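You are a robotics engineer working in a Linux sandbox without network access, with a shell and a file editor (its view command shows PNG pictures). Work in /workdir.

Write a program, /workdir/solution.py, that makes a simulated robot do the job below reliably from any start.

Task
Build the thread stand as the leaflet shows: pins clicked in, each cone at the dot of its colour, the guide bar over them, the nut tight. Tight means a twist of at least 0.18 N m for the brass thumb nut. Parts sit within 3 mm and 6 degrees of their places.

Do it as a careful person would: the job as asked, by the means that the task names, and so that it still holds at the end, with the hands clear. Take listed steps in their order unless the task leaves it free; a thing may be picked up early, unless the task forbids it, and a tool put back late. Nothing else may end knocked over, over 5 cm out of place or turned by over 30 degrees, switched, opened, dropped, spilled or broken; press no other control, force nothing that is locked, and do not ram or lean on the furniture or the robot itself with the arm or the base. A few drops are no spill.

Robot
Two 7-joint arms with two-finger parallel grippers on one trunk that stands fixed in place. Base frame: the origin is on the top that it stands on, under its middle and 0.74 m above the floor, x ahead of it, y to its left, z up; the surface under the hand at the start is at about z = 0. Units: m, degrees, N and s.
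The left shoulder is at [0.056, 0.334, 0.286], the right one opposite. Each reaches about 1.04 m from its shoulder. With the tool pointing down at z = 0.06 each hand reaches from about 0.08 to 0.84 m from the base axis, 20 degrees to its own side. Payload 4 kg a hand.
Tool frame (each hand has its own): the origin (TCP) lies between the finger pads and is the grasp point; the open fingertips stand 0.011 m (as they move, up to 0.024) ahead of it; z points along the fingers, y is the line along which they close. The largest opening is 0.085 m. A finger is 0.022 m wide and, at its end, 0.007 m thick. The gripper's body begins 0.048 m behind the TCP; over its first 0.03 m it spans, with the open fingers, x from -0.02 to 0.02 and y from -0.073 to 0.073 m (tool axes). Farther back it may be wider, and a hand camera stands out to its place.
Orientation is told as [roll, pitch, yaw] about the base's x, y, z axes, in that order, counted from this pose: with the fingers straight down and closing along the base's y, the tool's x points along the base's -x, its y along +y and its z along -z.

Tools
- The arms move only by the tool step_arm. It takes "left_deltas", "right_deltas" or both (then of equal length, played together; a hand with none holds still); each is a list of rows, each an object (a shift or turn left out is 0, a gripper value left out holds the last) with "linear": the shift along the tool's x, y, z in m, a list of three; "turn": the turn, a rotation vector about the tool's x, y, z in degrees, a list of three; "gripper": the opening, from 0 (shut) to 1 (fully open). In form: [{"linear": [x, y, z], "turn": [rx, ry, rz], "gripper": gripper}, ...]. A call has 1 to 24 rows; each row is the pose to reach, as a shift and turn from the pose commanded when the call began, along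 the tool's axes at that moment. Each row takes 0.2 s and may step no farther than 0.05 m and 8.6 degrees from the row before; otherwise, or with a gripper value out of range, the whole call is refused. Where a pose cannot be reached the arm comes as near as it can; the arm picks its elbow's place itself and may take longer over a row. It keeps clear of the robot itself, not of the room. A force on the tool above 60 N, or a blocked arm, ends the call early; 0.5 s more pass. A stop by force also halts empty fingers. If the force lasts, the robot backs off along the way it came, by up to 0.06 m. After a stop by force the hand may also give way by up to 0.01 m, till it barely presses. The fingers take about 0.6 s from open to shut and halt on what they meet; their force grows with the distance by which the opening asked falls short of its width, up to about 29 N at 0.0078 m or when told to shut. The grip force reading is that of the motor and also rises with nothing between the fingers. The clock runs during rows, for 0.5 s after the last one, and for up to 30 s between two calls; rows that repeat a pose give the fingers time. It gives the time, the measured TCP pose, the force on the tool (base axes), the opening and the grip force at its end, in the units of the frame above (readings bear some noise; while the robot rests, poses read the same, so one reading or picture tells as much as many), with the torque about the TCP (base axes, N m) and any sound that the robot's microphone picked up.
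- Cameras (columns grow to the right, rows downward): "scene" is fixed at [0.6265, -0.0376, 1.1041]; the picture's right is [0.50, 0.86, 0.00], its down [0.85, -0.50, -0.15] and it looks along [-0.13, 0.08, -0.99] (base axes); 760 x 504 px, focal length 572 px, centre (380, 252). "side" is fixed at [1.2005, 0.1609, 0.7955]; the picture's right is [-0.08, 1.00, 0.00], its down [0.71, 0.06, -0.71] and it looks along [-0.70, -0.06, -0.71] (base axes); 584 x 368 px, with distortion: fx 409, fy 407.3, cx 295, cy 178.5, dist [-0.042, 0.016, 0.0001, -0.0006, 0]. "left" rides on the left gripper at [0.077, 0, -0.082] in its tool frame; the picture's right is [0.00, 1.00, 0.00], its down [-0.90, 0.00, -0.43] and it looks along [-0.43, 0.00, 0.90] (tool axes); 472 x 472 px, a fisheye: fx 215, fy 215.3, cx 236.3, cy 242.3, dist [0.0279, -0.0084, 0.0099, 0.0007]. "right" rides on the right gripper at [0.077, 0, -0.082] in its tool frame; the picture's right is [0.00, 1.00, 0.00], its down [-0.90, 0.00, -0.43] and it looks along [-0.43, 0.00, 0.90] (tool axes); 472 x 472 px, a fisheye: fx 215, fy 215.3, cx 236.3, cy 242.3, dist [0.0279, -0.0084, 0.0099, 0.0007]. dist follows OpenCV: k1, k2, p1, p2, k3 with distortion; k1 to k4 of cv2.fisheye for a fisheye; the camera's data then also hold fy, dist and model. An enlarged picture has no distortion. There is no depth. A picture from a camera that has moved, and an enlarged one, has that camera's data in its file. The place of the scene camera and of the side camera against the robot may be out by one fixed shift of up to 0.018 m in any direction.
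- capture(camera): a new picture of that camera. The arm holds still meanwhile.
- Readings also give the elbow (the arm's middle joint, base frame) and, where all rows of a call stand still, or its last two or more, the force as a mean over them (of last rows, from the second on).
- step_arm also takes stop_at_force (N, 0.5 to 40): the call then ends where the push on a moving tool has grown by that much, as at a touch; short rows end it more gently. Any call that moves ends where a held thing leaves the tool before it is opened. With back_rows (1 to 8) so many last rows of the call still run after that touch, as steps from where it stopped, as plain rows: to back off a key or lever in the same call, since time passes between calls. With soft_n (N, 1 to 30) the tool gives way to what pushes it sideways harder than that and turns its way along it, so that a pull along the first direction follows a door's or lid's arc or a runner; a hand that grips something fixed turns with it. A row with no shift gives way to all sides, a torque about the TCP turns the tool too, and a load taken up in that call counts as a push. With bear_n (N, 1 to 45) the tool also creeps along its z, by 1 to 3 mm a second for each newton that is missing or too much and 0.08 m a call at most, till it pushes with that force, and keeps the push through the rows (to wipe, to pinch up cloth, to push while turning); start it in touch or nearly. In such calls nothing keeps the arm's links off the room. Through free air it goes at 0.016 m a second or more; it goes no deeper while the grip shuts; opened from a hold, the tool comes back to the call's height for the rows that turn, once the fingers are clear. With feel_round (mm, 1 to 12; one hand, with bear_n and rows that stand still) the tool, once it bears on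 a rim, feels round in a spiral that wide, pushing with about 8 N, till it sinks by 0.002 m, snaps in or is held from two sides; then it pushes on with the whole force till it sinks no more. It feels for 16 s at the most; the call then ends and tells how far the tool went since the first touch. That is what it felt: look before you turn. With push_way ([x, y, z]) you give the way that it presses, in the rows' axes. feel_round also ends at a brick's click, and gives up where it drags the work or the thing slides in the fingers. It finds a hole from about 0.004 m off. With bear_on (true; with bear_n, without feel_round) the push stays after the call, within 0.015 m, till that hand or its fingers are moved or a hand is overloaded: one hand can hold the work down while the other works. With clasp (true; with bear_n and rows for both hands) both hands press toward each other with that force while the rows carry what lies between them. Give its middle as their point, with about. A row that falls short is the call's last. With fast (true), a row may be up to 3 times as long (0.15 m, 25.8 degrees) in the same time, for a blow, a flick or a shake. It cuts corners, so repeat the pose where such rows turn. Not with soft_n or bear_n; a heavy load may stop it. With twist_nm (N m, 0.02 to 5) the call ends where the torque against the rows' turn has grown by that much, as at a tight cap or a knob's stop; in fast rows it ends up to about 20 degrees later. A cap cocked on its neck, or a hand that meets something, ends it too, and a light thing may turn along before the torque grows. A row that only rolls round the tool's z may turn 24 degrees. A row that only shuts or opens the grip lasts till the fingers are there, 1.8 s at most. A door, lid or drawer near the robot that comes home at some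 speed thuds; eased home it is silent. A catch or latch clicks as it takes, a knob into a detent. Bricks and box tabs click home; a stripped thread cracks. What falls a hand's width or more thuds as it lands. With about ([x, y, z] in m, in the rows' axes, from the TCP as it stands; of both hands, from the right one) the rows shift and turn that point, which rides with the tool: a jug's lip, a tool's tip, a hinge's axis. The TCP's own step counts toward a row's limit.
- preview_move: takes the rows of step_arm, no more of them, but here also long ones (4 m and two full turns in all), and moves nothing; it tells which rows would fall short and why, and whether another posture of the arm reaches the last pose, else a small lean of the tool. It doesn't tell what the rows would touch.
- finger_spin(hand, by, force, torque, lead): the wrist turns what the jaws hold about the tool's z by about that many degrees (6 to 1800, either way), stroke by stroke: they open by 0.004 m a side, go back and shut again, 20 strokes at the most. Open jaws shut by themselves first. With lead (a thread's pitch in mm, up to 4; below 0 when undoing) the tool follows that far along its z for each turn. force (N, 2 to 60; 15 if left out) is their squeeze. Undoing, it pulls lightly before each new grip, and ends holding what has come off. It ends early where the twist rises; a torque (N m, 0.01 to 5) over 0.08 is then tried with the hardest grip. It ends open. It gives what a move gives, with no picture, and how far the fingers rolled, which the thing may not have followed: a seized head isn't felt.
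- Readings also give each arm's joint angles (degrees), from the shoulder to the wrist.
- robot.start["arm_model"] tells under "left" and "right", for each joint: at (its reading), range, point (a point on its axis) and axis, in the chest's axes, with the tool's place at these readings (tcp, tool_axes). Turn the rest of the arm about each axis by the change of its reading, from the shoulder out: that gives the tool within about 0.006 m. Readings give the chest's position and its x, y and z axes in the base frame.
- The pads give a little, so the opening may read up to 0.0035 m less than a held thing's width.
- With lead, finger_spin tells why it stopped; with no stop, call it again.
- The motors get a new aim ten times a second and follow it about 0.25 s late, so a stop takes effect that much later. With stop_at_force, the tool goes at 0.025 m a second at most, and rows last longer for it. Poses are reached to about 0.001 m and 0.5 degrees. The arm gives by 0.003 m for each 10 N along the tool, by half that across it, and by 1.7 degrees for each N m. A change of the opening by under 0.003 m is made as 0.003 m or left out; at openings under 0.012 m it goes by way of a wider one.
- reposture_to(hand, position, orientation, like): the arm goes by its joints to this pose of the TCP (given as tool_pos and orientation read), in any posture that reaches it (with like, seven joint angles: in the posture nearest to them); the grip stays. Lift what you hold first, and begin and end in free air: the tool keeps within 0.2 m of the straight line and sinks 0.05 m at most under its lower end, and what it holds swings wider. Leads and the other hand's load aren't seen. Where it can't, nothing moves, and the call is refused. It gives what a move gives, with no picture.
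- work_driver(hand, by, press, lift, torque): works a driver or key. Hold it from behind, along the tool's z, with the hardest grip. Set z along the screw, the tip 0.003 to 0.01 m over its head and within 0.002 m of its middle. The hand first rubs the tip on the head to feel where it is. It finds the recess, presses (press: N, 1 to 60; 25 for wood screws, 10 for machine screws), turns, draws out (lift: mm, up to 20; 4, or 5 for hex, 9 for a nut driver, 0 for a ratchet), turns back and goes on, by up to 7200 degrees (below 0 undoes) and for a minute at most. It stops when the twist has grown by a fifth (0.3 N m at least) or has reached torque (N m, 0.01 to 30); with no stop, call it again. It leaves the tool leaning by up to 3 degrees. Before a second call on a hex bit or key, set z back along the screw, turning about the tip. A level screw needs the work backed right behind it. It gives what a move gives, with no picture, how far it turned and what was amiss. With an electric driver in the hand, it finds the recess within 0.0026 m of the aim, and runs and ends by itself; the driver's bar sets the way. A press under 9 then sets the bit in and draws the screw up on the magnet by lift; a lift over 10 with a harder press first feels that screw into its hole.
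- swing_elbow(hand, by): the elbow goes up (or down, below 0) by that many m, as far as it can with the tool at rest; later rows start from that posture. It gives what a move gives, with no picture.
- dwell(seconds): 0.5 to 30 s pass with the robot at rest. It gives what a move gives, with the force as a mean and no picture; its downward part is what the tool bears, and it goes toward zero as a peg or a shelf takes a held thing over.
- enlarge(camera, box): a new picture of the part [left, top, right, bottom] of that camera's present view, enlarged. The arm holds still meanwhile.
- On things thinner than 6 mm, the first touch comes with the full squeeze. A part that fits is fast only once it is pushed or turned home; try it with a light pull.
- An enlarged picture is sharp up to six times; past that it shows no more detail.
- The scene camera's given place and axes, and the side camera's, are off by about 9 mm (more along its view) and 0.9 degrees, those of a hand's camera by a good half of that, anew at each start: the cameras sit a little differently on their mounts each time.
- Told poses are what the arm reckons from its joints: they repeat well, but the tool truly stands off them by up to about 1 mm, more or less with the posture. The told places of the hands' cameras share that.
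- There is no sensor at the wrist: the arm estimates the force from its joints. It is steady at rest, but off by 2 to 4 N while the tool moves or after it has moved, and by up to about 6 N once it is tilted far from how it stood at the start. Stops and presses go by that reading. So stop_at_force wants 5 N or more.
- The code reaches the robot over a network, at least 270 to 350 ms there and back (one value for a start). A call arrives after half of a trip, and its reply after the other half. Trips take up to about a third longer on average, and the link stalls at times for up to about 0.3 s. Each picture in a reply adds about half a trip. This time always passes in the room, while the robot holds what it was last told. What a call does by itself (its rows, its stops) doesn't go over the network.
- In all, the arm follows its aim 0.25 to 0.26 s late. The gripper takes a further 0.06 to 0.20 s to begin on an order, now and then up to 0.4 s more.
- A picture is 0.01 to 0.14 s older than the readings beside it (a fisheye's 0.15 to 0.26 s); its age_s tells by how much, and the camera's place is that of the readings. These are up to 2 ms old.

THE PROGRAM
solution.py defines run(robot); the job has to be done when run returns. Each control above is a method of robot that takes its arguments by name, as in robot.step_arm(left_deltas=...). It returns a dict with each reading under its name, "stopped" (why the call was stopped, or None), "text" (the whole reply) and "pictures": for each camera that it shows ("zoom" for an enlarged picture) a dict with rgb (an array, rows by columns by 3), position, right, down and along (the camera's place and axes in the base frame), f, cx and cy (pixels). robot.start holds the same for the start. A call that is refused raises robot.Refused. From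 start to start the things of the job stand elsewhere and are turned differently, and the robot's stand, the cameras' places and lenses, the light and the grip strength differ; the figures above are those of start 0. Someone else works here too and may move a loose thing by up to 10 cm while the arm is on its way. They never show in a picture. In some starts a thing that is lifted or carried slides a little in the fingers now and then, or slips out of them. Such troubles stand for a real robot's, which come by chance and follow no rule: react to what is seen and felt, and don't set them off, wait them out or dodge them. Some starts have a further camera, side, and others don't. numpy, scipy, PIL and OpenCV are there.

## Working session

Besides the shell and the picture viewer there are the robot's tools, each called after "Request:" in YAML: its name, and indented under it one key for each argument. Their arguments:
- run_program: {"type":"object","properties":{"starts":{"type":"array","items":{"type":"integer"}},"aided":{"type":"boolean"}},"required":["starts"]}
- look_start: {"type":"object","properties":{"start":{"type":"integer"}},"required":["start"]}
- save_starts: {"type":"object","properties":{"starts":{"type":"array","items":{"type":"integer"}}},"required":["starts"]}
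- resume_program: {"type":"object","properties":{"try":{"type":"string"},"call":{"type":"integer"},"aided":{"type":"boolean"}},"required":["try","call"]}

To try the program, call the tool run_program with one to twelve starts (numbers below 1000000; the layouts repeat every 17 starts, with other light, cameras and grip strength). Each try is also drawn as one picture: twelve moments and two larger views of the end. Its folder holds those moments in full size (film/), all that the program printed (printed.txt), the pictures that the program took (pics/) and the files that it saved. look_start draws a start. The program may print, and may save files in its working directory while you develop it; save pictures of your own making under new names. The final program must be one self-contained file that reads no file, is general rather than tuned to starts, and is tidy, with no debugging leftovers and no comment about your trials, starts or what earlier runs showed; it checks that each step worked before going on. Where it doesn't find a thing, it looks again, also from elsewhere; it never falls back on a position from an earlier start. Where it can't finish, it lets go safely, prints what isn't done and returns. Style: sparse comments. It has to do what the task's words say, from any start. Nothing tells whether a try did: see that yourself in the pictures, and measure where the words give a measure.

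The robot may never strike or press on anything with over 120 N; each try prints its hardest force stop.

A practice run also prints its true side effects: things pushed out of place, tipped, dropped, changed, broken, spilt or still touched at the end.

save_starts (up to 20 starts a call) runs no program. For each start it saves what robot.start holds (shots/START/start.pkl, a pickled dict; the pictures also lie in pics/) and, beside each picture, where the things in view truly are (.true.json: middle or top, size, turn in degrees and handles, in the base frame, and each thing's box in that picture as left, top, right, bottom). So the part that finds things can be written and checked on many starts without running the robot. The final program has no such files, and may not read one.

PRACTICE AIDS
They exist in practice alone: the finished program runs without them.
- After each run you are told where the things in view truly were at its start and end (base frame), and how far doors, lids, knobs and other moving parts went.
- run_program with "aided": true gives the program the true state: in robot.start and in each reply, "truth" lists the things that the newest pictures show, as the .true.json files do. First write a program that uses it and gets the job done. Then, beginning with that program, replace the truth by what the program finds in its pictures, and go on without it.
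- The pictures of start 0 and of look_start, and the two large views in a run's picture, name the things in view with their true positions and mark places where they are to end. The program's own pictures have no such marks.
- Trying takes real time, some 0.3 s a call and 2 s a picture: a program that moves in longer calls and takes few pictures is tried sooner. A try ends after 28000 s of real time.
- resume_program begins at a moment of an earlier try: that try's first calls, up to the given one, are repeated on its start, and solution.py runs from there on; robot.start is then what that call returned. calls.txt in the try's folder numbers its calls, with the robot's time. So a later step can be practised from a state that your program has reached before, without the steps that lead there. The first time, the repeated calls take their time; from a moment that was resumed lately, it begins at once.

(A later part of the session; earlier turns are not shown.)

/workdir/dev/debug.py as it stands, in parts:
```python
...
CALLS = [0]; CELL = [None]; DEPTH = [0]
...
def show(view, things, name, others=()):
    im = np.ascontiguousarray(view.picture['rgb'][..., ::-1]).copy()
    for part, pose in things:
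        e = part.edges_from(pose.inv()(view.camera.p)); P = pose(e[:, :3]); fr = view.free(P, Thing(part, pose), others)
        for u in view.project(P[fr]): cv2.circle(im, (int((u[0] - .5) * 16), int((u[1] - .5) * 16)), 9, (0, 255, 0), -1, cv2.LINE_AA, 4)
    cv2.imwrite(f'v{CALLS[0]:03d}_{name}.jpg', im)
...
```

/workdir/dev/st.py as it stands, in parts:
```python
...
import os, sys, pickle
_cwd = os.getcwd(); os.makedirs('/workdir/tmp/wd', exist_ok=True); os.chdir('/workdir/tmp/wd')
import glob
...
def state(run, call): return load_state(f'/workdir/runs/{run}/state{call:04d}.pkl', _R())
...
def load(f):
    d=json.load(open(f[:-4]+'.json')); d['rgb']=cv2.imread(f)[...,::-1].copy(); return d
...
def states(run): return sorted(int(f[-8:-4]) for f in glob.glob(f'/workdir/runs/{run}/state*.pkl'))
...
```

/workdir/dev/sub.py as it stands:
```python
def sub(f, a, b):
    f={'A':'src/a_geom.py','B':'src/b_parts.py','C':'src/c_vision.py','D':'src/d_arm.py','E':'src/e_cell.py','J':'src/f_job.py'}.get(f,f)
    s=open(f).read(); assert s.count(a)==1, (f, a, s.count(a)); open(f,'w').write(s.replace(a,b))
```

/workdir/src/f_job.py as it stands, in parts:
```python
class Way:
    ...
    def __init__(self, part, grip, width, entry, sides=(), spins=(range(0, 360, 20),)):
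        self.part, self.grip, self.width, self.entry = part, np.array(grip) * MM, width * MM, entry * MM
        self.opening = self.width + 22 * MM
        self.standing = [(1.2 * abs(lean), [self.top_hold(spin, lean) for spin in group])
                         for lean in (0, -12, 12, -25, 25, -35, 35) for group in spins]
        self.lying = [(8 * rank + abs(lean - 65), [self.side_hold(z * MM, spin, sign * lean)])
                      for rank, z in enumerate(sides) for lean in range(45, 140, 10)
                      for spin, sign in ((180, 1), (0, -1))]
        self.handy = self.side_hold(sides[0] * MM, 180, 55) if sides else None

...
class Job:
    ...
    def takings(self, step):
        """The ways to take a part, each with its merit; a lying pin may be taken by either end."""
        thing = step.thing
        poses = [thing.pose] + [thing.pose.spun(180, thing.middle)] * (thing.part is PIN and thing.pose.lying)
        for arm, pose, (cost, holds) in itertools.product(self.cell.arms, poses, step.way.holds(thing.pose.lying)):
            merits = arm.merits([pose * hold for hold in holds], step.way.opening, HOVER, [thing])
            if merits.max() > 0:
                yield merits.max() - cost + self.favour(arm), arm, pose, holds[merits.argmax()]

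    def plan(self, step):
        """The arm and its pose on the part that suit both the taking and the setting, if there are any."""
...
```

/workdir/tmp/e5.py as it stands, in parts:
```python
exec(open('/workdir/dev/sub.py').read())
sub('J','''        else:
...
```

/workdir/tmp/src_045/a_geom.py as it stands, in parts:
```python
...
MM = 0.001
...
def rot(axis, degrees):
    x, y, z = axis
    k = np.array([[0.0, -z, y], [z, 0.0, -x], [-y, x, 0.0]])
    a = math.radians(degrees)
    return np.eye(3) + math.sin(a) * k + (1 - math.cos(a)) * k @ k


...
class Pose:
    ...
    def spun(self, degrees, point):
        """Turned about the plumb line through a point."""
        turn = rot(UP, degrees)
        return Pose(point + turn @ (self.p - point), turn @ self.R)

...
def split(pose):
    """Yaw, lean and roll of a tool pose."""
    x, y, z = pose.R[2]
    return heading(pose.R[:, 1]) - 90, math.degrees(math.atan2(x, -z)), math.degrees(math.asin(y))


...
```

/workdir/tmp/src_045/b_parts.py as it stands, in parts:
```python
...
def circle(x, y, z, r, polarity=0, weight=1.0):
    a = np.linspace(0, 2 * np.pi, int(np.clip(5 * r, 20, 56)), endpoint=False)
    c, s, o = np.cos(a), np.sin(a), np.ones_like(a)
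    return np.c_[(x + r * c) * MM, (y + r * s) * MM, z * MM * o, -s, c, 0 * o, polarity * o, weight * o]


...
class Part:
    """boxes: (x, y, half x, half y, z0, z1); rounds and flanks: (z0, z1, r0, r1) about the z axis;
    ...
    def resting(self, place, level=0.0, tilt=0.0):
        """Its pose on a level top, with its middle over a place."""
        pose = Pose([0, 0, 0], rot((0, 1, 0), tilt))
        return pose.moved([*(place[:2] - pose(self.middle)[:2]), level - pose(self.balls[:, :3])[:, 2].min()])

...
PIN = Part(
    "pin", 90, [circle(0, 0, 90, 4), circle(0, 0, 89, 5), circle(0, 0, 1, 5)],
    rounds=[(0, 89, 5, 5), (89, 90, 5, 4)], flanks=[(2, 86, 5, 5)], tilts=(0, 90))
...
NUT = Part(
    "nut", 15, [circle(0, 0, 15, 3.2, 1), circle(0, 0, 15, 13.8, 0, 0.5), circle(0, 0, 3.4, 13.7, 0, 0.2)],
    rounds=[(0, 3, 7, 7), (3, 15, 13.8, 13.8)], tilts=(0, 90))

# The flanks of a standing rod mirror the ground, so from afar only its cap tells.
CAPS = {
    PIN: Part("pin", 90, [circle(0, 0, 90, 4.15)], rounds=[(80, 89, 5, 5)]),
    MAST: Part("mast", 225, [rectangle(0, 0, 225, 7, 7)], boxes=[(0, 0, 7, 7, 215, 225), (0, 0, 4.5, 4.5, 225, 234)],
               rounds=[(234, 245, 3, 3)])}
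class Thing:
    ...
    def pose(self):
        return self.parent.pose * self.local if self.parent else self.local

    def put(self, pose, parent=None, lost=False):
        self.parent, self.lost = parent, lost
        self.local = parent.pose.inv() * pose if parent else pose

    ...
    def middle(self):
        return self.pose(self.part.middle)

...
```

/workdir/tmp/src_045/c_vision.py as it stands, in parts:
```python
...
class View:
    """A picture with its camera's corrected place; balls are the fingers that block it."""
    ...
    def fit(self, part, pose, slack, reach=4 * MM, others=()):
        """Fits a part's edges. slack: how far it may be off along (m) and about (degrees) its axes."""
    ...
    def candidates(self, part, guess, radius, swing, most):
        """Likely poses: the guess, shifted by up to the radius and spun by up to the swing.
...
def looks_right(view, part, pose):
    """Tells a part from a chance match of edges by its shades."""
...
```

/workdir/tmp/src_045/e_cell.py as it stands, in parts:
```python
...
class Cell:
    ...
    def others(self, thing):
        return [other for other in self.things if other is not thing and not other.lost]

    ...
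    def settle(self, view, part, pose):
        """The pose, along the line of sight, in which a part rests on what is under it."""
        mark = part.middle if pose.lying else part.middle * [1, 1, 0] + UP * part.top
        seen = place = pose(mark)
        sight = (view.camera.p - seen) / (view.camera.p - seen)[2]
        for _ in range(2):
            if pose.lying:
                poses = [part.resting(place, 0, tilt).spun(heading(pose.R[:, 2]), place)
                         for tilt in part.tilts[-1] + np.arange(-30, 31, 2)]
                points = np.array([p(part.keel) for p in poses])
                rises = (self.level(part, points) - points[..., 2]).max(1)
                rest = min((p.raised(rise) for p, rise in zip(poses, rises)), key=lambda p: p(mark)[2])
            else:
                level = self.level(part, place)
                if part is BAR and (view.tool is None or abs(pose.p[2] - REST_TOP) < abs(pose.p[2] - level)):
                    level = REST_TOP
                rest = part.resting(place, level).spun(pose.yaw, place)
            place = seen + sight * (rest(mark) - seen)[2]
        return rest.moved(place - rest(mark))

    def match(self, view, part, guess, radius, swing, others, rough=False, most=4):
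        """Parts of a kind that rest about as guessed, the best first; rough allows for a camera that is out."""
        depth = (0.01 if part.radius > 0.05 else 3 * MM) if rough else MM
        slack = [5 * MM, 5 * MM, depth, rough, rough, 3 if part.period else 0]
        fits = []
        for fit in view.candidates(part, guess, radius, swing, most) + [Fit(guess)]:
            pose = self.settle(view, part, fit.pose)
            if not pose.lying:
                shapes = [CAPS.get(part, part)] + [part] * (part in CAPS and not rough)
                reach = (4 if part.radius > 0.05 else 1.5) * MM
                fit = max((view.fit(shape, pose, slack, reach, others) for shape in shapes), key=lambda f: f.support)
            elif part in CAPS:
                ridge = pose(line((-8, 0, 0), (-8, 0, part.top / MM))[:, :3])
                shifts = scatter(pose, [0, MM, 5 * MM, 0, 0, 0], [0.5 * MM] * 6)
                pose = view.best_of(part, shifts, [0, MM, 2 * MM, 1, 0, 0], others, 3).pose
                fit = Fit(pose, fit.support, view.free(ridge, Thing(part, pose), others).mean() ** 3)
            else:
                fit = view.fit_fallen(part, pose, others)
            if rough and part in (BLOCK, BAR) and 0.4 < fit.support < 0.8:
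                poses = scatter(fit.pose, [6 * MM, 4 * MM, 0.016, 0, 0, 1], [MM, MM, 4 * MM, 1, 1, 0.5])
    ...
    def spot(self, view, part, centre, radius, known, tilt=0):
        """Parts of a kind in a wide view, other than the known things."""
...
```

View /workdir/tmp/m.jpg

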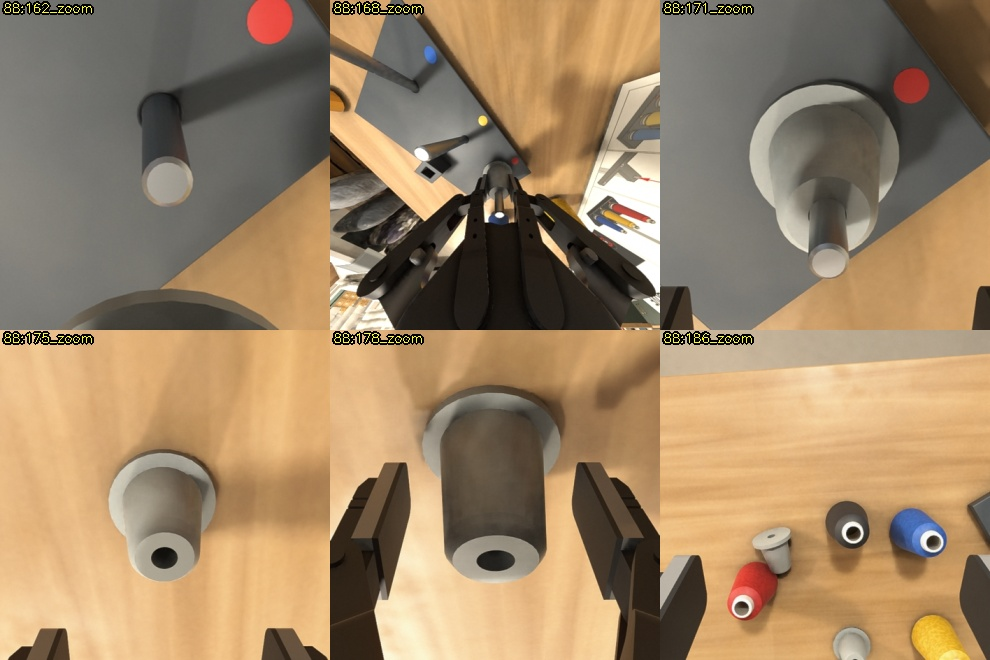

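Request:
run_program:
  starts: [82,86,88]

```text
start 82: the program ran to its end; ended at 873 s after 365 calls; force stops 0; side effects: none; picture: runs/046_start82/film.png
truly, at the start (base frame, m): thread stand base middle [0.335, 0.125, 0.024], turned -36.0 degrees; cone holder middle [0.369, 0.274, 0.025], turned 138.0 degrees; red thread cone middle [0.664, 0.448, 0.053], turned -11.0 degrees; cone holder middle [0.729, 0.261, 0.025], turned 141.0 degrees; yellow thread cone middle [0.529, 0.398, 0.053], turned 16.0 degrees; cone holder middle [0.784, 0.383, 0.025], turned 155.0 degrees; blue thread cone middle [0.52, 0.279, 0.053], turned 48.0 degrees; square mast middle [0.328, -0.068, 0.127], turned 60.0 degrees; thread guide bar middle [0.184, -0.042, 0.019], turned 43.0 degrees; spool pin middle [0.253, -0.195, 0.051], turned 60.0 degrees; spool pin middle [0.277, -0.154, 0.051], turned 60.0 degrees; spool pin middle [0.301, -0.114, 0.051], turned 60.0 degrees; brass thumb nut middle [0.449, -0.052, 0.008], turned 43.0 degrees; black thread cone middle [0.612, 0.35, 0.053], turned 45.0 degrees; pin block middle [0.291, -0.13, 0.013], turned 60.0 degrees; thread stand leaflet middle [0.339, 0.568, 0.133], turned 38.0 degrees
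truly, at the end (base frame, m): thread stand base middle [0.335, 0.125, 0.024], turned -36.0 degrees; cone holder middle [0.261, 0.155, 0.045], turned 102.0 degrees; red thread cone middle [0.261, 0.155, 0.078], turned -27.0 degrees; cone holder middle [0.324, 0.11, 0.045], turned -144.0 degrees; yellow thread cone middle [0.324, 0.109, 0.078], turned -76.0 degrees; cone holder middle [0.388, 0.064, 0.045], turned -120.0 degrees; blue thread cone middle [0.387, 0.064, 0.078], turned 11.0 degrees; square mast middle [0.362, 0.162, 0.143], turned -36.0 degrees; thread guide bar middle [0.344, 0.138, 0.25], turned -38.0 degrees; spool pin middle [0.261, 0.155, 0.051], turned -96.0 degrees; spool pin middle [0.324, 0.11, 0.051], turned 104.0 degrees; spool pin middle [0.387, 0.064, 0.051], turned -57.0 degrees; brass thumb nut middle [0.362, 0.162, 0.262], turned 51.0 degrees; thread stand leaflet middle [0.339, 0.568, 0.133], turned 38.0 degrees
Trouble with the cone holder: the cone holder is not between the fingers.
Trouble with the mast: the mast slipped out of the fingers.

start 86: the program ran to its end; ended at 978 s after 397 calls; force stops 0; side effects: none; picture: runs/046_start86/film.png
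truly, at the start (base frame, m): thread stand base middle [0.389, 0.134, 0.024], turned 84.0 degrees; cone holder middle [0.463, 0.331, 0.025], turned 140.0 degrees; red thread cone middle [0.74, 0.349, 0.053], turned 170.0 degrees; cone holder middle [0.637, 0.154, 0.025], turned -40.0 degrees; yellow thread cone middle [0.518, 0.406, 0.053], turned 102.0 degrees; cone holder middle [0.766, 0.234, 0.025], turned -13.0 degrees; blue thread cone middle [0.552, 0.233, 0.053], turned 32.0 degrees; square mast middle [0.377, -0.115, 0.127], turned 49.0 degrees; thread guide bar middle [0.228, -0.069, 0.019], turned 63.0 degrees; spool pin middle [0.281, -0.226, 0.051], turned 49.0 degrees; spool pin middle [0.311, -0.191, 0.051], turned 49.0 degrees; spool pin middle [0.342, -0.155, 0.051], turned 49.0 degrees; brass thumb nut middle [0.45, -0.043, 0.008], turned 149.0 degrees; pin block middle [0.33, -0.169, 0.013], turned 49.0 degrees; black thread cone middle [0.647, 0.315, 0.053], turned 45.0 degrees; wooden rest middle [0.235, -0.073, 0.007], turned 63.0 degrees
truly, at the end (base frame, m): thread stand base middle [0.389, 0.134, 0.024], turned 84.0 degrees; cone holder middle [0.407, 0.132, 0.045], turned -18.0 degrees; red thread cone middle [0.401, 0.054, 0.078], turned -45.0 degrees; cone holder middle [0.4, 0.055, 0.045], turned -71.0 degrees; yellow thread cone middle [0.408, 0.132, 0.078], turned -74.0 degrees; cone holder middle [0.416, 0.21, 0.045], turned -7.0 degrees; blue thread cone middle [0.416, 0.209, 0.078], turned 97.0 degrees; square mast middle [0.343, 0.138, 0.143], turned 174.0 degrees; thread guide bar middle [0.373, 0.135, 0.25], turned 84.0 degrees; spool pin middle [0.4, 0.054, 0.051], turned 164.0 degrees; spool pin middle [0.407, 0.132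, 0.051], turned 24.0 degrees; spool pin middle [0.415, 0.21, 0.051], turned 145.0 degrees; brass thumb nut middle [0.343, 0.138, 0.262], turned -53.0 degrees; thread stand leaflet middle [0.391, 0.544, 0.133], turned 49.0 degrees
Trouble with the cone holder: the cone holder slipped out of the fingers.
Trouble with the cone holder: the cone holder can't be made out in the hand.

start 88: the program ran to its end; ended at 884 s after 354 calls; force stops 0; side effects: none; picture: runs/046_start88/film.png
truly, at the start (base frame, m): thread stand base middle [0.402, 0.132, 0.024], turned -108.0 degrees; cone holder middle [0.558, 0.017, 0.025], turned 90.0 degrees; red thread cone middle [0.65, 0.493, 0.053], turned -15.0 degrees; cone holder middle [0.491, 0.476, 0.025], turned 52.0 degrees; yellow thread cone middle [0.419, 0.39, 0.053], turned -100.0 degrees; cone holder middle [0.759, 0.406, 0.025], turned 77.0 degrees; blue thread cone middle [0.539, 0.3, 0.053], turned 125.0 degrees; square mast middle [0.319, -0.063, 0.127], turned 61.0 degrees; thread guide bar middle [0.137, -0.038, 0.019], turned 54.0 degrees; spool pin middle [0.248, -0.192, 0.051], turned 61.0 degrees; spool pin middle [0.271, -0.151, 0.051], turned 61.0 degrees; spool pin middle [0.294, -0.11, 0.051], turned 61.0 degrees; brass thumb nut middle [0.439, -0.047, 0.008], turned -108.0 degrees; thread stand leaflet middle [0.292, 0.5, 0.133], turned 45.0 degrees; black thread cone middle [0.612, 0.35, 0.053], turned 45.0 degrees; pin block middle [0.284, -0.126, 0.013], turned 61.0 degrees
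truly, at the end (base frame, m): thread stand base middle [0.402, 0.132, 0.024], turned -108.0 degrees; cone holder middle [0.408, 0.212, 0.045], turned 129.0 degrees; red thread cone middle [0.408, 0.212, 0.078], turned 100.0 degrees; cone holder middle [0.36, 0.063, 0.045], turned -29.0 degrees; yellow thread cone middle [0.385, 0.137, 0.078], turned -148.0 degrees; cone holder middle [0.384, 0.138, 0.045], turned -135.0 degrees; blue thread cone middle [0.36, 0.064, 0.078], turned -68.0 degrees; square mast middle [0.445, 0.118, 0.143], turned -109.0 degrees; thread guide bar middle [0.416, 0.129, 0.25], turned -110.0 degrees; spool pin middle [0.408, 0.212, 0.052], turned 117.0 degrees; spool pin middle [0.384, 0.138, 0.051], turned 32.0 degrees; spool pin middle [0.36, 0.064, 0.051], turned -48.0 degrees; brass thumb nut middle [0.444, 0.119, 0.263], turned -162.0 degrees; thread stand leaflet middle [0.293, 0.5, 0.133], turned 46.0 degrees
Trouble with the red cone: the red cone jammed.
Trouble with the blue cone: the blue cone slipped out of the fingers.
```

```bash
cd /workdir && cat src/c_vision.py; sed -n '60,125p' src/a_geom.py
```

```text
def picture_pose(picture):
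    axes = np.array([picture["right"], picture["down"], picture["along"]], float).T
    return Pose(picture["position"], Rotation.from_matrix(axes).as_matrix())


def lens(picture, points):
    """Pixels of points given in the camera's own frame."""
    x, y, z = np.moveaxis(points, -1, 0)
    if picture.get("model") == "fisheye":
        r = np.hypot(x, y) + 1e-12
        angle = np.arctan2(r, z)
        scale = angle * np.polyval([*picture["dist"][3::-1], 1], angle ** 2) / r
    else:
        scale = 1 / np.maximum(z, 1e-4)
    fx, fy = picture["f"], picture.get("fy", picture["f"])
    return np.stack([picture["cx"] + fx * x * scale, picture["cy"] + fy * y * scale], -1)


def apart(part, a, b):
    """How far a part moves at most from one pose to the other."""
    return np.linalg.norm(a(part.balls[:, :3]) - b(part.balls[:, :3]), axis=1).max()


def edge_field(rgb):
    """The direction of the sharp edges, as vectors at twice their angle."""
    gx, gy = (cv2.Sobel(rgb, cv2.CV_32F, *order) / 8 for order in ((1, 0), (0, 1)))
    power = (gx * gx + gy * gy).sum(-1)
    ridge = np.maximum(np.sqrt(power) - cv2.GaussianBlur(np.sqrt(power), (0, 0), 2), 0)
    weight = ridge / (ridge + 0.8) / (power + 1)
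    return np.dstack([(gx * gx - gy * gy).sum(-1), 2 * (gx * gy).sum(-1)]) * weight[..., None]


def patch_field(part, rgb, cell):
    """Where the picture shows thread or brass, or else grey patches no wider than the part."""
    r, g, b = np.moveaxis(rgb, -1, 0)
    if part in (CONE, NUT):
        patch = np.clip((np.hypot(2 * r - g - b, math.sqrt(3) * (g - b)) / (r + g + b + 1) - 0.45) / 0.15, 0, 1)
    else:
        disc = cv2.getStructuringElement(cv2.MORPH_ELLIPSE, (int((2 * part.radius + 0.01) / cell) | 1,) * 2)
        patch = np.tanh(cv2.morphologyEx(b - r / 2, cv2.MORPH_TOPHAT, disc) / 20)
    return np.dstack([patch, 0 * patch]).astype(np.float32)


def patch_stencil(part):
    """Points in and around a lying part, weighted for and against, the ends most."""
    points = np.array(list(itertools.product([0], np.arange(-40, 41) * MM, np.arange(-10, 260) * MM)))
    gap = part.distance(points)
    weight = np.where(abs(points[:, 2] - part.middle[2]) > part.middle[2] - 0.025, 3, 1)
    inside, around = weight * (gap < -MM), weight * (gap > 1.5 * MM) * (gap < 7 * MM)
    values = inside / inside.sum() - around / around.sum()
    return points[values != 0], np.c_[values, 0 * values][values != 0]


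class Fit:
    """seen: the share of a part that nothing hides; support: the share of that which the picture bears out."""

    def __init__(self, pose, support=0.0, seen=0.0):
        self.pose, self.support, self.seen = pose, support, seen
        self.seen_at, self.colour = pose, None

    def good(self, support=0.7, seen=0.3):
        return self.support >= support and self.seen >= seen


class View:
    """A picture with its camera's corrected place; balls are the fingers that block it."""

    def __init__(self, picture, correction=np.zeros(6), balls=()):
        self.picture, self.balls = picture, balls
        self.tool = None
        self.told = picture_pose(picture)
        self.camera = self.told.nudged(correction)
        self.rgb = cv2.GaussianBlur(np.asarray(picture["rgb"], np.float32), (0, 0), 0.6)

    def project(self, points):
        return lens(self.picture, self.camera.inv()(points))

    def onto_table(self, points):
        """Where the lines of sight through these points meet the table."""
        rays = points - self.camera.p
        return points - rays * points[..., 2:] / rays[..., 2:]

    def pixel(self, point):
        return max(self.camera.inv()(point)[2], 0.02) / self.picture["f"]

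    def shows(self, points, border=4):
        uv = self.project(points)
        return ((uv > border) & (uv < np.array(self.rgb.shape[1::-1]) - border)).all(-1)

    def sample(self, uv):
        flat = (uv.reshape(-1, uv.shape[-2], 2) - 0.5).astype(np.float32)
        colours = [ndimage.map_coordinates(self.rgb[..., k], flat[..., ::-1].transpose(2, 0, 1), order=1,
                                           mode="nearest") for k in range(3)]
        return np.stack(colours, -1).reshape(*uv.shape[:-1], 3)

    def colour(self, pose, edges):
        points = pose(edges[:, :3])
        return np.median(self.sample(self.project(points)[None])[0], axis=0)

    def unblocked(self, points):
        """Which points lie in the picture and not behind the fingers."""
        rays = points - self.camera.p
        free, lengths, rays = self.shows(points), np.linalg.norm(rays, axis=-1), unit(rays)
        for *centre, radius in self.balls:
            offset = centre - self.camera.p
            along = rays @ offset
            free &= (along > lengths) | (offset @ offset - along ** 2 > (radius + 0.7 * MM) ** 2)
        return free

    def free(self, points, own, others):
        """Which points nothing hides."""
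        rays = unit(self.camera.p - points)
        steps = np.r_[1, 2, 3.5, 5, 7, np.arange(10, 130, 4), np.arange(130, 280, 6)] * MM
        march = points[:, None] + rays[:, None] * steps[:, None]
        free = self.unblocked(points) & (own.distance(march) > -0.25 * MM).all(1)
        low, high = march[..., :2].min((0, 1)), march[..., :2].max((0, 1))
        for other in others:
            reach = other.part.radius + other.part.top * math.sin(math.radians(other.pose.tilt)) + 0.01
            if (other.pose.p[:2] > low - reach).all() and (other.pose.p[:2] < high + reach).all():
                free &= (other.distance(march) > np.minimum(1.5 * MM, 0.2 * steps) - 0.5 * MM).all(1)
        return free

    def find_edges(self, points, tangents, polarity, reach):
        """Looks across each edge; gives the pixels found, the normals and which were found."""
        uv = self.project(points)
        along = unit(self.project(points + tangents * 1e-4) - uv)
        normal = np.c_[-along[:, 1], along[:, 0]]
        offsets = np.arange(-math.ceil(2 * reach) - 3, math.ceil(2 * reach) + 3.5) / 2
        strip = uv[:, None, None] + np.array([-1.2, 0, 1.2])[:, None, None] * along[:, None, None]
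        colours = self.sample(strip + offsets[:, None] * normal[:, None, None])
        across = (colours[:, :, 4:] - colours[:, :, :-4]).mean(1) / 2
        sideways = np.linalg.norm(colours[:, 2, 2:-2] - colours[:, 0, 2:-2], axis=-1) / 2.4
        size = np.linalg.norm(across, axis=-1)
        strength = np.where(polarity[:, None] == 0, size, across.sum(-1) / math.sqrt(3) * polarity[:, None])
        offsets = offsets[2:-2]
        peak = (strength[:, 1:-1] >= strength[:, :-2]) & (strength[:, 1:-1] > strength[:, 2:])
        peak &= (strength[:, 1:-1] > 2.5) & (sideways[:, 1:-1] < 0.6 * size[:, 1:-1] + 0.7)
        merit = peak * np.sqrt(abs(strength[:, 1:-1])) * np.exp(-0.7 * (offsets[1:-1] / reach) ** 2)
        rows, best = np.arange(len(uv)), merit.argmax(1) + 1
        a, b, c = (strength[rows, best + k] for k in (-1, 0, 1))
        offset = offsets[best] + 0.25 * np.clip((c - a) / np.maximum(2 * b - a - c, 1e-6), -1, 1)
        return uv + normal * offset[:, None], normal, merit.max(1) > 0

    def fit(self, part, pose, slack, reach=4 * MM, others=()):
        """Fits a part's edges. slack: how far it may be off along (m) and about (degrees) its axes."""
        slack = np.maximum(np.r_[slack[:3], np.radians(slack[3:])], 1e-6)
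        step, pixel = np.zeros(6), self.pixel(pose(part.middle))
        reach = max(reach / pixel, 2.5)
        for stage, span in enumerate((reach, reach * 0.6, max(reach / 3, 2), max(reach / 6, 1.5), 1.5)):
            now = pose.nudged(step)
            if stage in (0, 2):
                edges = part.edges_from(now.inv()(self.camera.p))
                total = edges[:, 7].sum()
                riders = [Thing(t.part, now * t.local) if t.stands_in(part) else t for t in others]
                edges = edges[self.free(now(edges[:, :3]), Thing(part, now), riders)]
                if len(edges) < 8:
                    return Fit(pose)
            found, normal, valid = self.find_edges(now(edges[:, :3]), edges[:, 3:6] @ now.R.T, edges[:, 6], span)

            def misses(x):
                return ((self.project(pose.nudged(x)(edges[:, :3])) - found) * normal).sum(1)

            miss = misses(step)
            slopes = np.array([(misses(step + d) - miss) / 1e-5 for d in np.eye(6) * 1e-5]).T
            change = np.zeros(6)
            for scale in np.maximum(span * np.array([1, 0.5, 0.3, 0.25, 0.25]), 0.5):
                weight = valid * edges[:, 7] / (1 + ((miss + slopes @ change) / scale) ** 2) ** 2 / (2 * scale) ** 2
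                normal_matrix = slopes.T @ (slopes * weight[:, None]) + np.diag(slack ** -2)
                change = -np.linalg.solve(normal_matrix, slopes.T @ (weight * miss) + step / slack ** 2)
            step += change
        hit = valid & (abs(misses(step)) < max(1.0, 0.3 * MM / pixel))
        weight = edges[:, 7]
        return Fit(pose.nudged(step), weight[hit].sum() / weight.sum(), weight.sum() / total)

    def rank(self, edges, shifts, turns, blur):
        """How well the edges match the picture at each of many poses."""
        field = cv2.GaussianBlur(edge_field(self.rgb), (0, 0), blur)
        scores = []
        for first in range(0, len(shifts), 2000):
            p, R = shifts[first:first + 2000], turns[first:first + 2000]
            points = np.einsum("nij,kj->nki", R, edges[:, :3]) + p[:, None]
            tangents = np.einsum("nij,kj->nki", R, edges[:, 3:6])
            uv = self.project(points)
            tx, ty = np.moveaxis(unit(self.project(points + tangents * 1e-4) - uv), -1, 0)
            seen = cv2.remap(field, (uv - 0.5).astype(np.float32), None, cv2.INTER_LINEAR)
            scores.append((seen[..., 0] * (ty * ty - tx * tx) - seen[..., 1] * 2 * tx * ty) @ edges[:, 7])
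        return np.concatenate(scores) / edges[:, 7].sum()

    def best_of(self, part, poses, slack, others=(), most=5):
        """Fits a part from the likeliest of many poses around the first."""
        edges = part.edges_from(poses[0].inv()(self.camera.p))
        edges = edges[self.free(poses[0](edges[:, :3]), Thing(part, poses[0]), others)]
        if len(edges) < 8:
            return Fit(poses[0])
        blur = max(1.0, 0.5 * MM / self.pixel(poses[0](part.middle)))
        scores = self.rank(edges, np.array([p.p for p in poses]), np.array([p.R for p in poses]), blur)
        starts = []
        for i in np.argsort(-scores)[:200]:
            if len(starts) < most and all(apart(part, poses[i], other) > 2.5 * MM for other in starts):
                starts.append(poses[i])
        return max((self.fit(part, pose, slack, 1.5 * MM, others) for pose in starts), key=lambda f: f.support)

    def candidates(self, part, guess, radius, swing, most):
        """Likely poses: the guess, shifted by up to the radius and spun by up to the swing.
        A standing part is matched by the edges of its top, a lying one by its patch of colour."""
        lying, centre = guess.lying, guess(part.middle)
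        z = centre[2] if lying else guess.p[2] + part.top
        extent = np.linalg.norm((guess(part.balls[:, :3]) - centre)[:, :2], axis=1).max()
        step, swing = min(6, 0.16 / extent), min(swing, 180 if lying else part.period / 2)
        fine = max(0.8 * self.pixel([*centre[:2], z]), 0.4 * MM)
        shrink = max(1, round(min(extent / 40, 1.8 * MM) / fine))
        cell = fine * shrink
        size = cv2.getOptimalDFTSize(int(2 * (radius + extent) / cell) + 24)
        axis = (np.arange(size * shrink) - (size // 2 + 0.5) * shrink + 0.5) * fine
        grid = np.stack(np.broadcast_arrays(centre[0] + axis[None], centre[1] + axis[:, None], z), -1)
        uv = (self.project(grid) - 0.5).astype(np.float32)
        flat = cv2.remap(self.rgb, uv[..., 0], uv[..., 1], cv2.INTER_LINEAR, borderMode=cv2.BORDER_REPLICATE)
        shrunk = partial(cv2.resize, dsize=(size, size), interpolation=cv2.INTER_AREA)
        if lying:
            field = patch_field(part, shrunk(flat), cell) * self.unblocked(grid[::shrink, ::shrink])[..., None]
            points, values = patch_stencil(part)
        else:
            field = shrunk(edge_field(flat) * self.shows(grid, 1)[..., None])
            field = cv2.GaussianBlur(field, (0, 0), 1.1) - cv2.GaussianBlur(field, (0, 0), 6)
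            edges = part.edges[abs(part.edges[:, 2] - part.top) < MM]
            points = edges[:, :3]
        spectrum = cv2.dft(field, flags=cv2.DFT_COMPLEX_OUTPUT)
        best, best_spin = np.zeros((size, size), np.float32), np.zeros((size, size))
        for spin in np.linspace(-swing, swing, 1 + 2 * math.ceil(swing / step)):
            pose = guess.spun(spin, centre)
            if not lying:
                tx, ty, _ = pose.R @ edges[:, 3:6].T
                values = np.c_[ty * ty - tx * tx, -2 * tx * ty] / len(edges)
            x, y, _ = np.round((pose(points) - centre) / cell).astype(int).T
            stencil = np.zeros((size, size, 2), np.float32)
            np.add.at(stencil, (y % size, x % size), values)
            product = cv2.mulSpectrums(spectrum, cv2.dft(stencil, flags=cv2.DFT_COMPLEX_OUTPUT), 0, conjB=True)
            score = cv2.idft(product, flags=cv2.DFT_SCALE)[..., 0]
            best_spin[score > best] = spin
            best = np.maximum(best, score)
        axis = (np.arange(size) - size // 2) * cell
        best *= np.hypot(axis[None], axis[:, None]) <= radius
        peaks = best == ndimage.maximum_filter(best, int((40 if lying else 6) * MM / cell) | 1)
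        ranked = sorted(zip(*np.nonzero(peaks & (best > max(0.025, 0.45 * best.max())))), key=lambda ij: -best[ij])
        return [Fit(guess.spun(best_spin[i, j], centre).moved([axis[j], axis[i], 0]), best[i, j], 1.0)
                for i, j in ranked[:most]]

    def fit_fallen(self, part, pose, others):
        """Fits a part that may rest with one side higher."""
        middle = pose * Pose(part.middle)
        if pose.lying:
            poses = scatter(middle, [0, 3 * MM, 8 * MM, 9, 15, 0], [MM, 1.5 * MM, 2 * MM, 3, 5, 1])
            slack = [5 * MM, 3 * MM, 4 * MM, 3, 5, 0]
        else:
            poses = scatter(middle, [4 * MM, 4 * MM, 0, 16, 16, 3], [2 * MM] * 3 + [4, 4, 1.5])
            slack = [3 * MM, 3 * MM, 8 * MM, 4, 4, 2]
        return self.best_of(part, [p * Pose(-part.middle) for p in poses], slack, others, 2)


HUES = {"red": 0, "yellow": 48, "green": 130, "blue": 220}


def name_colour(shares):
    r, g, b = shares
    hue = heading([2 * r - g - b, math.sqrt(3) * (g - b)])
    return "black" if np.ptp(shares) < 0.23 else min(HUES, key=lambda name: abs(wrap(hue - HUES[name])))


def cone_colour(view, pose):
    """The thread's colour against the white of the core."""
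    return name_colour(view.colour(pose, circle(0, 0, 91, 16.5)) / (view.colour(pose, circle(0, 0, 105, 9.6)) + 1))


def dot_colours(view, pose):
    """The dots' colours against the grey of the plate."""
    ratios = [view.colour(pose, circle(*dot / MM, 3)) / (view.colour(pose, circle(*dot / MM, 8.3)) + 1) for dot in DOTS]
    return tuple(name_colour(ratio / ratio.max()) for ratio in ratios)


def amid_wood(view, thing, others):
    """A hand's camera shows the table on both sides of a thing, except where known things hide it."""
    radius, top = thing.part.radius / MM, thing.part.top / MM
    for side in (-1, 1):
        ends = [((0, y, 0), (0, y, top)) if thing.pose.lying else ((-20, y, top), (20, y, top))
                for y in side * (radius + np.array([7, 14, 21]))]
        points = view.onto_table(thing.pose(np.vstack([line(a, b, count=12)[:, :3] for a, b in ends])))
        r, _, b = view.sample(view.project(points)[None])[0].T
        hidden = view.unblocked(points) & ~view.free(points, thing, others)
        if np.mean(hidden | (r > 1.43 * b)) < 0.65:
            return False
    return True


def looks_right(view, part, pose):
    """Tells a part from a chance match of edges by its shades."""
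    def shade(shape, *sizes):
        return view.colour(pose, shape(*sizes))

    if pose.lying:
        return True
    if part in CAPS:
        face = shade(circle, 0, 0, part.top / MM, 1 if part is PIN else 6)
        light, grey = (45, 0.68) if view.pixel(pose([0, 0, part.top])) < 0.5 * MM else (100, 0.78)
        return face.min() > max(light, grey * face.max())
    if part is BASE:
        return len(set(dot_colours(view, pose)) - {"black"}) >= 2
    if part is BLOCK:
        r, g, b = shade(rectangle, 0, 0, 26, 90, 25) / (shade(rectangle, 0, 0, 0, 125, 60) + 1)
        return r > 0.8 * b and 0.2 < g < 0.85
    if part is BAR:
        stem, eyelets = shade(rectangle, 0, -30, 10, 6, 15), [shade(circle, x, -65, 10, 3.8) for x in (-78, 0, 78)]
        crossbar = shade(rectangle, 0, -65, 10, 65, 3)
        alike = np.ptp(stem / (crossbar + 1)) < 0.3 * stem.sum() / crossbar.sum()
        return alike and min(map(sum, eyelets)) > 1.2 * stem.sum()
    if part is NUT:
        face = shade(circle, 0, 0, 15, 9)
        return shade(circle, 0, 0, 15, 1.2).sum() < 0.7 * face.sum() and face[0] >= face[2]
    if part is HOLDER:
        return shade(circle, 0, 0, 50, 2.5).sum() < 0.7 * shade(circle, 0, 0, 50, 8.5).sum()
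    return True
    def __call__(self, points):
        return np.asarray(points, float) @ self.R.T + self.p

    def inv(self):
        return Pose(-self.R.T @ self.p, self.R.T)

    def moved(self, shift):
        return Pose(self.p + shift, self.R)

    def raised(self, dz):
        return self.moved(UP * dz)

    def nudged(self, step):
        """Shifted and turned (radians) along its own axes."""
        return self * Pose(step[:3], Rotation.from_rotvec(step[3:6]).as_matrix())

    def spun(self, degrees, point):
        """Turned about the plumb line through a point."""
        turn = rot(UP, degrees)
        return Pose(point + turn @ (self.p - point), turn @ self.R)

    def toward(self, other, share):
        turn = Rotation.from_rotvec(turn_of(self.R.T @ other.R) * share, degrees=True)
        return Pose(self.p + (other.p - self.p) * share, self.R @ turn.as_matrix())

    def gap(self, other):
        return np.linalg.norm(self.p - other.p), np.linalg.norm(turn_of(self.R.T @ other.R))

    @property
    def yaw(self):
        return heading(self.R[:, 0])

    @property
    def tilt(self):
        return math.degrees(math.acos(np.clip(self.R[2, 2], -1, 1)))

    @property
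    def lying(self):
        return self.tilt > 45


def scatter(pose, spans, steps):
    """Poses within the spans along (m) and about (degrees) a pose's axes, itself first."""
    counts = [round(span / step) for span, step in zip(spans, steps)]
    ranges = [sorted(np.arange(-count, count + 1) * step, key=abs) for count, step in zip(counts, steps)]
    turns = Rotation.from_rotvec(list(itertools.product(*ranges[3:])), degrees=True).as_matrix()
    shifts = pose(list(itertools.product(*ranges[:3])))
    return [Pose(p, R) for R in pose.R @ turns for p in shifts]


def upright(p, yaw=0.0):
    return Pose(p, rot(UP, yaw))


def tool_pose(p, yaw, lean=0.0, roll=0.0):
    """Fingers down; a lean above 0 lifts the side with the camera."""
    return Pose(p, rot(UP, yaw) @ rot((1, 0, 0), roll) @ rot((0, 1, 0), lean) @ TOOL_DOWN)


def split(pose):
    """Yaw, lean and roll of a tool pose."""
    x, y, z = pose.R[2]
    return heading(pose.R[:, 1]) - 90, math.degrees(math.atan2(x, -z)), math.degrees(math.asin(y))


class Kinematics:
```

```bash
cd /workdir && ls runs/046_start86/state* runs/046_start88/state* | sed 's/.*\///' | tr '\n' ' '; grep -E "== mount|calibrated" runs/046_start86/log.txt | cut -c1-150; cat > tmp/n1.py <<'EOF'
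exec(open('/workdir/dev/st.py').read())
job = state('046_start86', states('046_start86')[-1]); cell = job.cell; corr = cell.arms[0].correction
FL = Pose([0,0,0.015], rot((1,0,0),180))
for n in (358, 381, 387, 397, 435, 446):
    v = View(load(f'/workdir/runs/045_start86/pics/{n}_zoom.png'), corr); v.tool = Pose([0,0,0])
    ray = v.camera.R[:,2]; c = v.camera.p + ray * (0.008 - v.camera.p[2]) / ray[2]
    DEPTH[0] = 1
    g = NUT.resting(c); cand = v.candidates(NUT, g, 0.03, 0, 1)[0].pose
    out = []
    for rc in (7.5, 8, 8.5, 9, 9.5, 10):
        P = Part('n', 15, [circle(0,0,0,3.2,-1), circle(0,0,0,rc,0,.5), circle(0,0,3,13.7,0,.5), circle(0,0,15,13.8,0,.2)], rounds=[(0,3,rc,rc),(3,15,13.8,13.8)])
        f = v.fit(P, cand*FL, [5*MM,5*MM,MM,0,0,0], 1.5*MM); out.append(round(f.support,2))
    print(n, out, f.pose.p.round(4), 'upright', round(v.fit(NUT, cand, [5*MM,5*MM,MM,0,0,0], 1.5*MM).support,2))
EOF
python3 tmp/n1.py
```

```text
state0026.pkl state0052.pkl state0077.pkl state0106.pkl state0132.pkl state0143.pkl state0156.pkl state0211.pkl state0240.pkl state0261.pkl state0281.pkl state0303.pkl state0325.pkl state0348.pkl state0028.pkl state0052.pkl state0078.pkl state0104.pkl state0130.pkl state0152.pkl state0173.pkl state0194.pkl state0208.pkl state0227.pkl state0237.pkl state0261.pkl state0284.pkl state0306.pkl 26 83s   calibrated [ 1.51 -4.23 -5.86] [ 0.02  0.05 -0.01] [408.2  132.46  -0.25] 84.646 {('red', 'yellow', 'blue')}
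26 83s == mount pin
52 129s == mount pin
77 175s == mount pin
106 227s == mount cone holder
132 274s == mount cone holder
211 434s == mount cone holder
240 492s == mount red cone
261 532s == mount yellow cone
281 574s == mount blue cone
303 616s == mount mast
325 655s == mount guide bar
348 711s == mount nut
358 [np.float64(0.57), np.float64(0.56), np.float64(0.63), np.float64(0.7), np.float64(0.57), np.float64(0.58)] [ 0.47 -0.08  0.02] upright 0.48
381 [np.float64(0.63), np.float64(0.61), np.float64(0.64), np.float64(0.72), np.float64(0.61), np.float64(0.68)] [ 0.47 -0.08  0.01] upright 0.44
387 [np.float64(0.69), np.float64(0.57), np.float64(0.65), np.float64(0.7), np.float64(0.62), np.float64(0.64)] [ 0.47 -0.08  0.01] upright 0.41
397 [np.float64(0.64), np.float64(0.63), np.float64(0.65), np.float64(0.68), np.float64(0.59), np.float64(0.61)] [ 0.47 -0.08  0.01] upright 0.39
435 [np.float64(0.66), np.float64(0.62), np.float64(0.65), np.float64(0.69), np.float64(0.64), np.float64(0.65)] [ 0.47 -0.08  0.01] upright 0.42
446 [np.float64(0.59), np.float64(0.59), np.float64(0.63), np.float64(0.71), np.float64(0.62), np.float64(0.72)] [ 0.47 -0.08  0.02] upright 0.39
```

```bash
cd /workdir && cat > tmp/n1.py <<'EOF'
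exec(open('/workdir/dev/st.py').read())
job = state('046_start86', 348); cell = job.cell; corr = cell.arms[0].correction
FL = Pose([0,0,0.015], rot((1,0,0),180)); DEPTH[0] = 1
vs = []
for n in (358, 381, 387, 397, 435, 446):
    v = View(load(f'/workdir/runs/045_start86/pics/{n}_zoom.png'), corr); v.tool = Pose([0,0,0])
    ray = v.camera.R[:,2]; c = v.camera.p + ray * (0.008 - v.camera.p[2]) / ray[2]
    vs.append((v, v.candidates(NUT, NUT.resting(c), 0.03, 0, 1)[0].pose))
res = []
for zc, r, rc in itertools.product((3, 4, 5, 6), (13.4, 13.6, 13.8, 14), (8.7, 8.9, 9.1)):
    P = Part('n', 15, [circle(0,0,0,3.2,-1), circle(0,0,0,rc,0,.5), circle(0,0,zc,r,0,.5), circle(0,0,15,13.8,0,.2)], rounds=[(0,zc,rc,rc),(zc,15,r,r)])
    fs = [v.fit(P, c*FL, [5*MM,5*MM,MM,0,0,0], 1.5*MM) for v, c in vs]
    res.append((np.mean([f.support for f in fs]), zc, r, rc, P, fs))
res.sort(key=lambda t: -t[0])
for t in res[:6]: print(t[:4], [round(float(f.support),2) for f in t[5]], [round(float(f.pose.p[2]/MM),1) for f in t[5]])
os.chdir('/workdir/tmp'); CALLS[0]=0
for k in (1,3): show(vs[k][0], [(res[0][4], res[0][5][k].pose)], f'n{k}')
EOF
python3 tmp/n1.py; python3 -c "
import cv2,numpy as np
a=[cv2.imread(f'/workdir/tmp/v000_n{k}.jpg') for k in (1,3)]
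cv2.imwrite('/workdir/tmp/m.jpg',np.hstack([cv2.resize(i[126:346,126:346],(440,440),interpolation=cv2.INTER_CUBIC) for i in a]))"
```

```text
(np.float64(0.8722542652427282), 4, 13.8, 9.1) [0.84, 0.92, 0.89, 0.86, 0.87, 0.86] [15.1, 14.8, 14.8, 14.6, 14.7, 14.7]
(np.float64(0.8349314909966211), 4, 13.6, 8.9) [0.73, 0.91, 0.88, 0.83, 0.84, 0.81] [15.8, 15.9, 16.1, 16.0, 15.8, 16.0]
(np.float64(0.8134789759285157), 4, 13.6, 8.7) [0.64, 0.89, 0.85, 0.83, 0.86, 0.81] [15.6, 15.9, 15.9, 16.0, 15.9, 16.1]
(np.float64(0.8052678767735434), 4, 13.6, 9.1) [0.75, 0.84, 0.84, 0.8, 0.82, 0.79] [15.2, 15.3, 15.3, 15.6, 15.4, 15.6]
(np.float64(0.7698261460354691), 4, 13.8, 8.9) [0.84, 0.92, 0.28, 0.84, 0.88, 0.86] [15.3, 14.9, 15.0, 15.0, 14.9, 15.1]
(np.float64(0.7505270064636821), 3, 13.8, 8.9) [0.75, 0.77, 0.78, 0.71, 0.76, 0.73] [15.2, 15.4, 15.2, 15.4, 15.2, 15.5]
```

View /workdir/tmp/m.jpg

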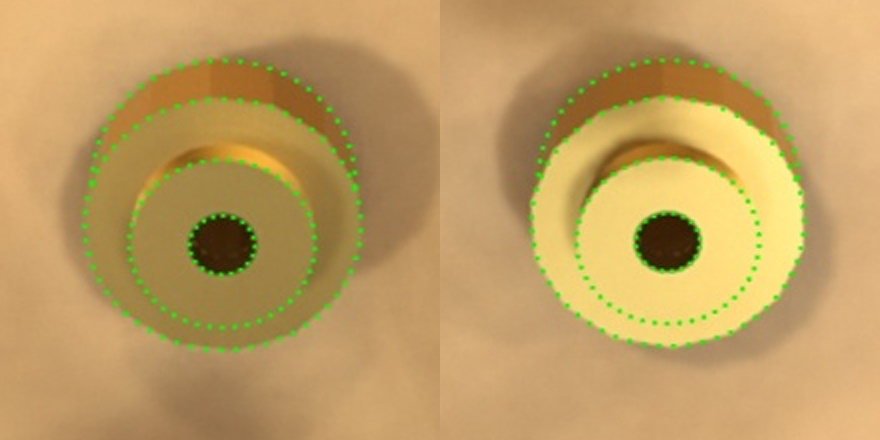

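```bash
cd /workdir && python3 - <<'EOF'
exec(open('dev/sub.py').read())
sub('A', '''        return self.tilt > 45
''', '''        return self.tilt > 45

    @property
    def upended(self):
        return self.tilt > 150
''')
sub('B', '''    "nut", 15, [circle(0, 0, 15, 3.2, 1), circle(0, 0, 15, 13.8, 0, 0.5), circle(0, 0, 3.4, 13.7, 0, 0.2)],
    rounds=[(0, 3, 7, 7), (3, 15, 13.8, 13.8)], tilts=(0, 90))
''', '''    "nut", 15,
    [circle(0, 0, 15, 3.2, 1), circle(0, 0, 15, 13.8, 0, 0.5), circle(0, 0, 4, 13.8, 0, 0.25),
     circle(0, 0, 0, 9, 0, 0.3), circle(0, 0, 0, 3.2, -1, 0.6)],
    rounds=[(0, 3.7, 9, 9), (3.7, 15, 13.8, 13.8)], tilts=(0, 90))
OVER = Pose([0, 0, NUT.top], rot((1, 0, 0), 180))  # turns the nut over in its place
''')
sub('C', '''    if pose.lying:
        return True
    if part in CAPS:''', '''    if pose.upended:
        return looks_right(view, part, pose * OVER)
    if pose.lying:
        return True
    if part in CAPS:''')
sub('E', '''        mark = part.middle if pose.lying''', '''        if pose.upended:
            return self.settle(view, part, pose * OVER) * OVER
        mark = part.middle if pose.lying''')
sub('E', '''        fits = []
        for fit in view.candidates(''', '''        fits, guess = [], guess * OVER if guess.upended else guess
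        for fit in view.candidates(''')
sub('E', '''                shapes = [CAPS.get(part, part)] + [part] * (part in CAPS and not rough)
                reach = (4 if part.radius > 0.05 else 1.5) * MM
                fit = max((view.fit(shape, pose, slack, reach, others) for shape in shapes), key=lambda f: f.support)
''', '''                starts = [(CAPS.get(part, part), pose)] + [(part, pose)] * (part in CAPS and not rough)
                starts += [(part, pose * OVER)] * (part is NUT and view.tool is not None)
                reach = (4 if part.radius > 0.05 else 1.5) * MM
                fit = max((view.fit(*start, slack, reach, others) for start in starts), key=lambda f: f.support)
''')
sub('J', '''        self.handy = ''', '''        self.lying += [(cost, [OVER * hold]) for cost, (hold,) in self.lying if part is NUT]
        self.handy = ''')
sub('J', '''        """The ways to take a part, each with its merit; a lying pin may be taken by either end."""
        thing = step.thing
        poses = [thing.pose] + [thing.pose.spun(180, thing.middle)] * (thing.part is PIN and thing.pose.lying)
''', '''        """The ways to take a part, each with its merit; a lying pin or an upended nut is the same when spun."""
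        thing = step.thing
        spin = 30 if thing.pose.upended else 180 if thing.part is PIN and thing.pose.lying else 360
        poses = [thing.pose.spun(turn, thing.middle) for turn in range(0, 360, spin)]
''')
EOF
cat > tmp/n2.py <<'EOF'
exec(open('/workdir/dev/st.py').read())
job = state('046_start86', 348); cell = job.cell; corr = cell.arms[0].correction
os.chdir('/workdir/tmp/wd'); DEPTH[0] = 1
step = job.steps[0]; nut = step.thing; others = cell.others(nut)
for n in (345, 356, 358, 381, 383, 387, 390, 397, 435, 446):
    v = View(load(f'/workdir/runs/045_start86/pics/{n}_zoom.png'), corr); v.tool = Pose([0,0,0])
    if v.camera.p[2] > 0.3: out = [(round(t.pose.tilt), t.middle.round(3)) for tilt in (0, 90) for t in cell.spot(v, NUT, np.array([.46,-.07,.03]), 0.22, others, tilt)]
    else:
        ray = v.camera.R[:,2]; c = v.camera.p + ray * (0.008 - v.camera.p[2]) / ray[2]
        out = [(round(f.pose.tilt), round(f.support,2), round(f.seen,2), f.pose.p.round(4)) for f in cell.match(v, NUT, NUT.resting(c), 0.03, 8, others)[:1]]
        if n > 345: pose = cell.match(v, NUT, NUT.resting(c)*OVER, 0.03, 8, others)[0].pose
    print(n, out)
nut.put(pose); t0 = time.time(); arm, hold = job.plan(step); print(time.time()-t0, arm and (arm.hand, split(nut.pose*hold), hold.p/MM, hold.tilt))
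print('lying settle', cell.settle(v, NUT, NUT.resting(c, 0, 90)).tilt)
EOF
python3 tmp/n2.py
```

```text
345 [(0, np.float64(1.0), np.float64(0.63), array([ 0.45, -0.04,  0.  ]))]
356 [(0, array([ 0.47, -0.08,  0.01]))]
358 [(180, np.float64(0.85), np.float64(0.62), array([ 0.47, -0.08,  0.01]))]
381 [(180, np.float64(0.91), np.float64(0.62), array([ 0.47, -0.08,  0.01]))]
383 [(0, array([ 0.47, -0.08,  0.01]))]Traceback (most recent call last):
  File "/workdir/tmp/n2.py", line 11, in <module>
    if n > 345: pose = cell.match(v, NUT, NUT.resting(c)*OVER, 0.03, 8, others)[0].pose
                       ~~~~~~~~~~~~~~~~~~~~~~~~~~~~~~~~~~~~~~~~~~~~~~~~~~~~~~~~^^^
IndexError: list index out of range
```

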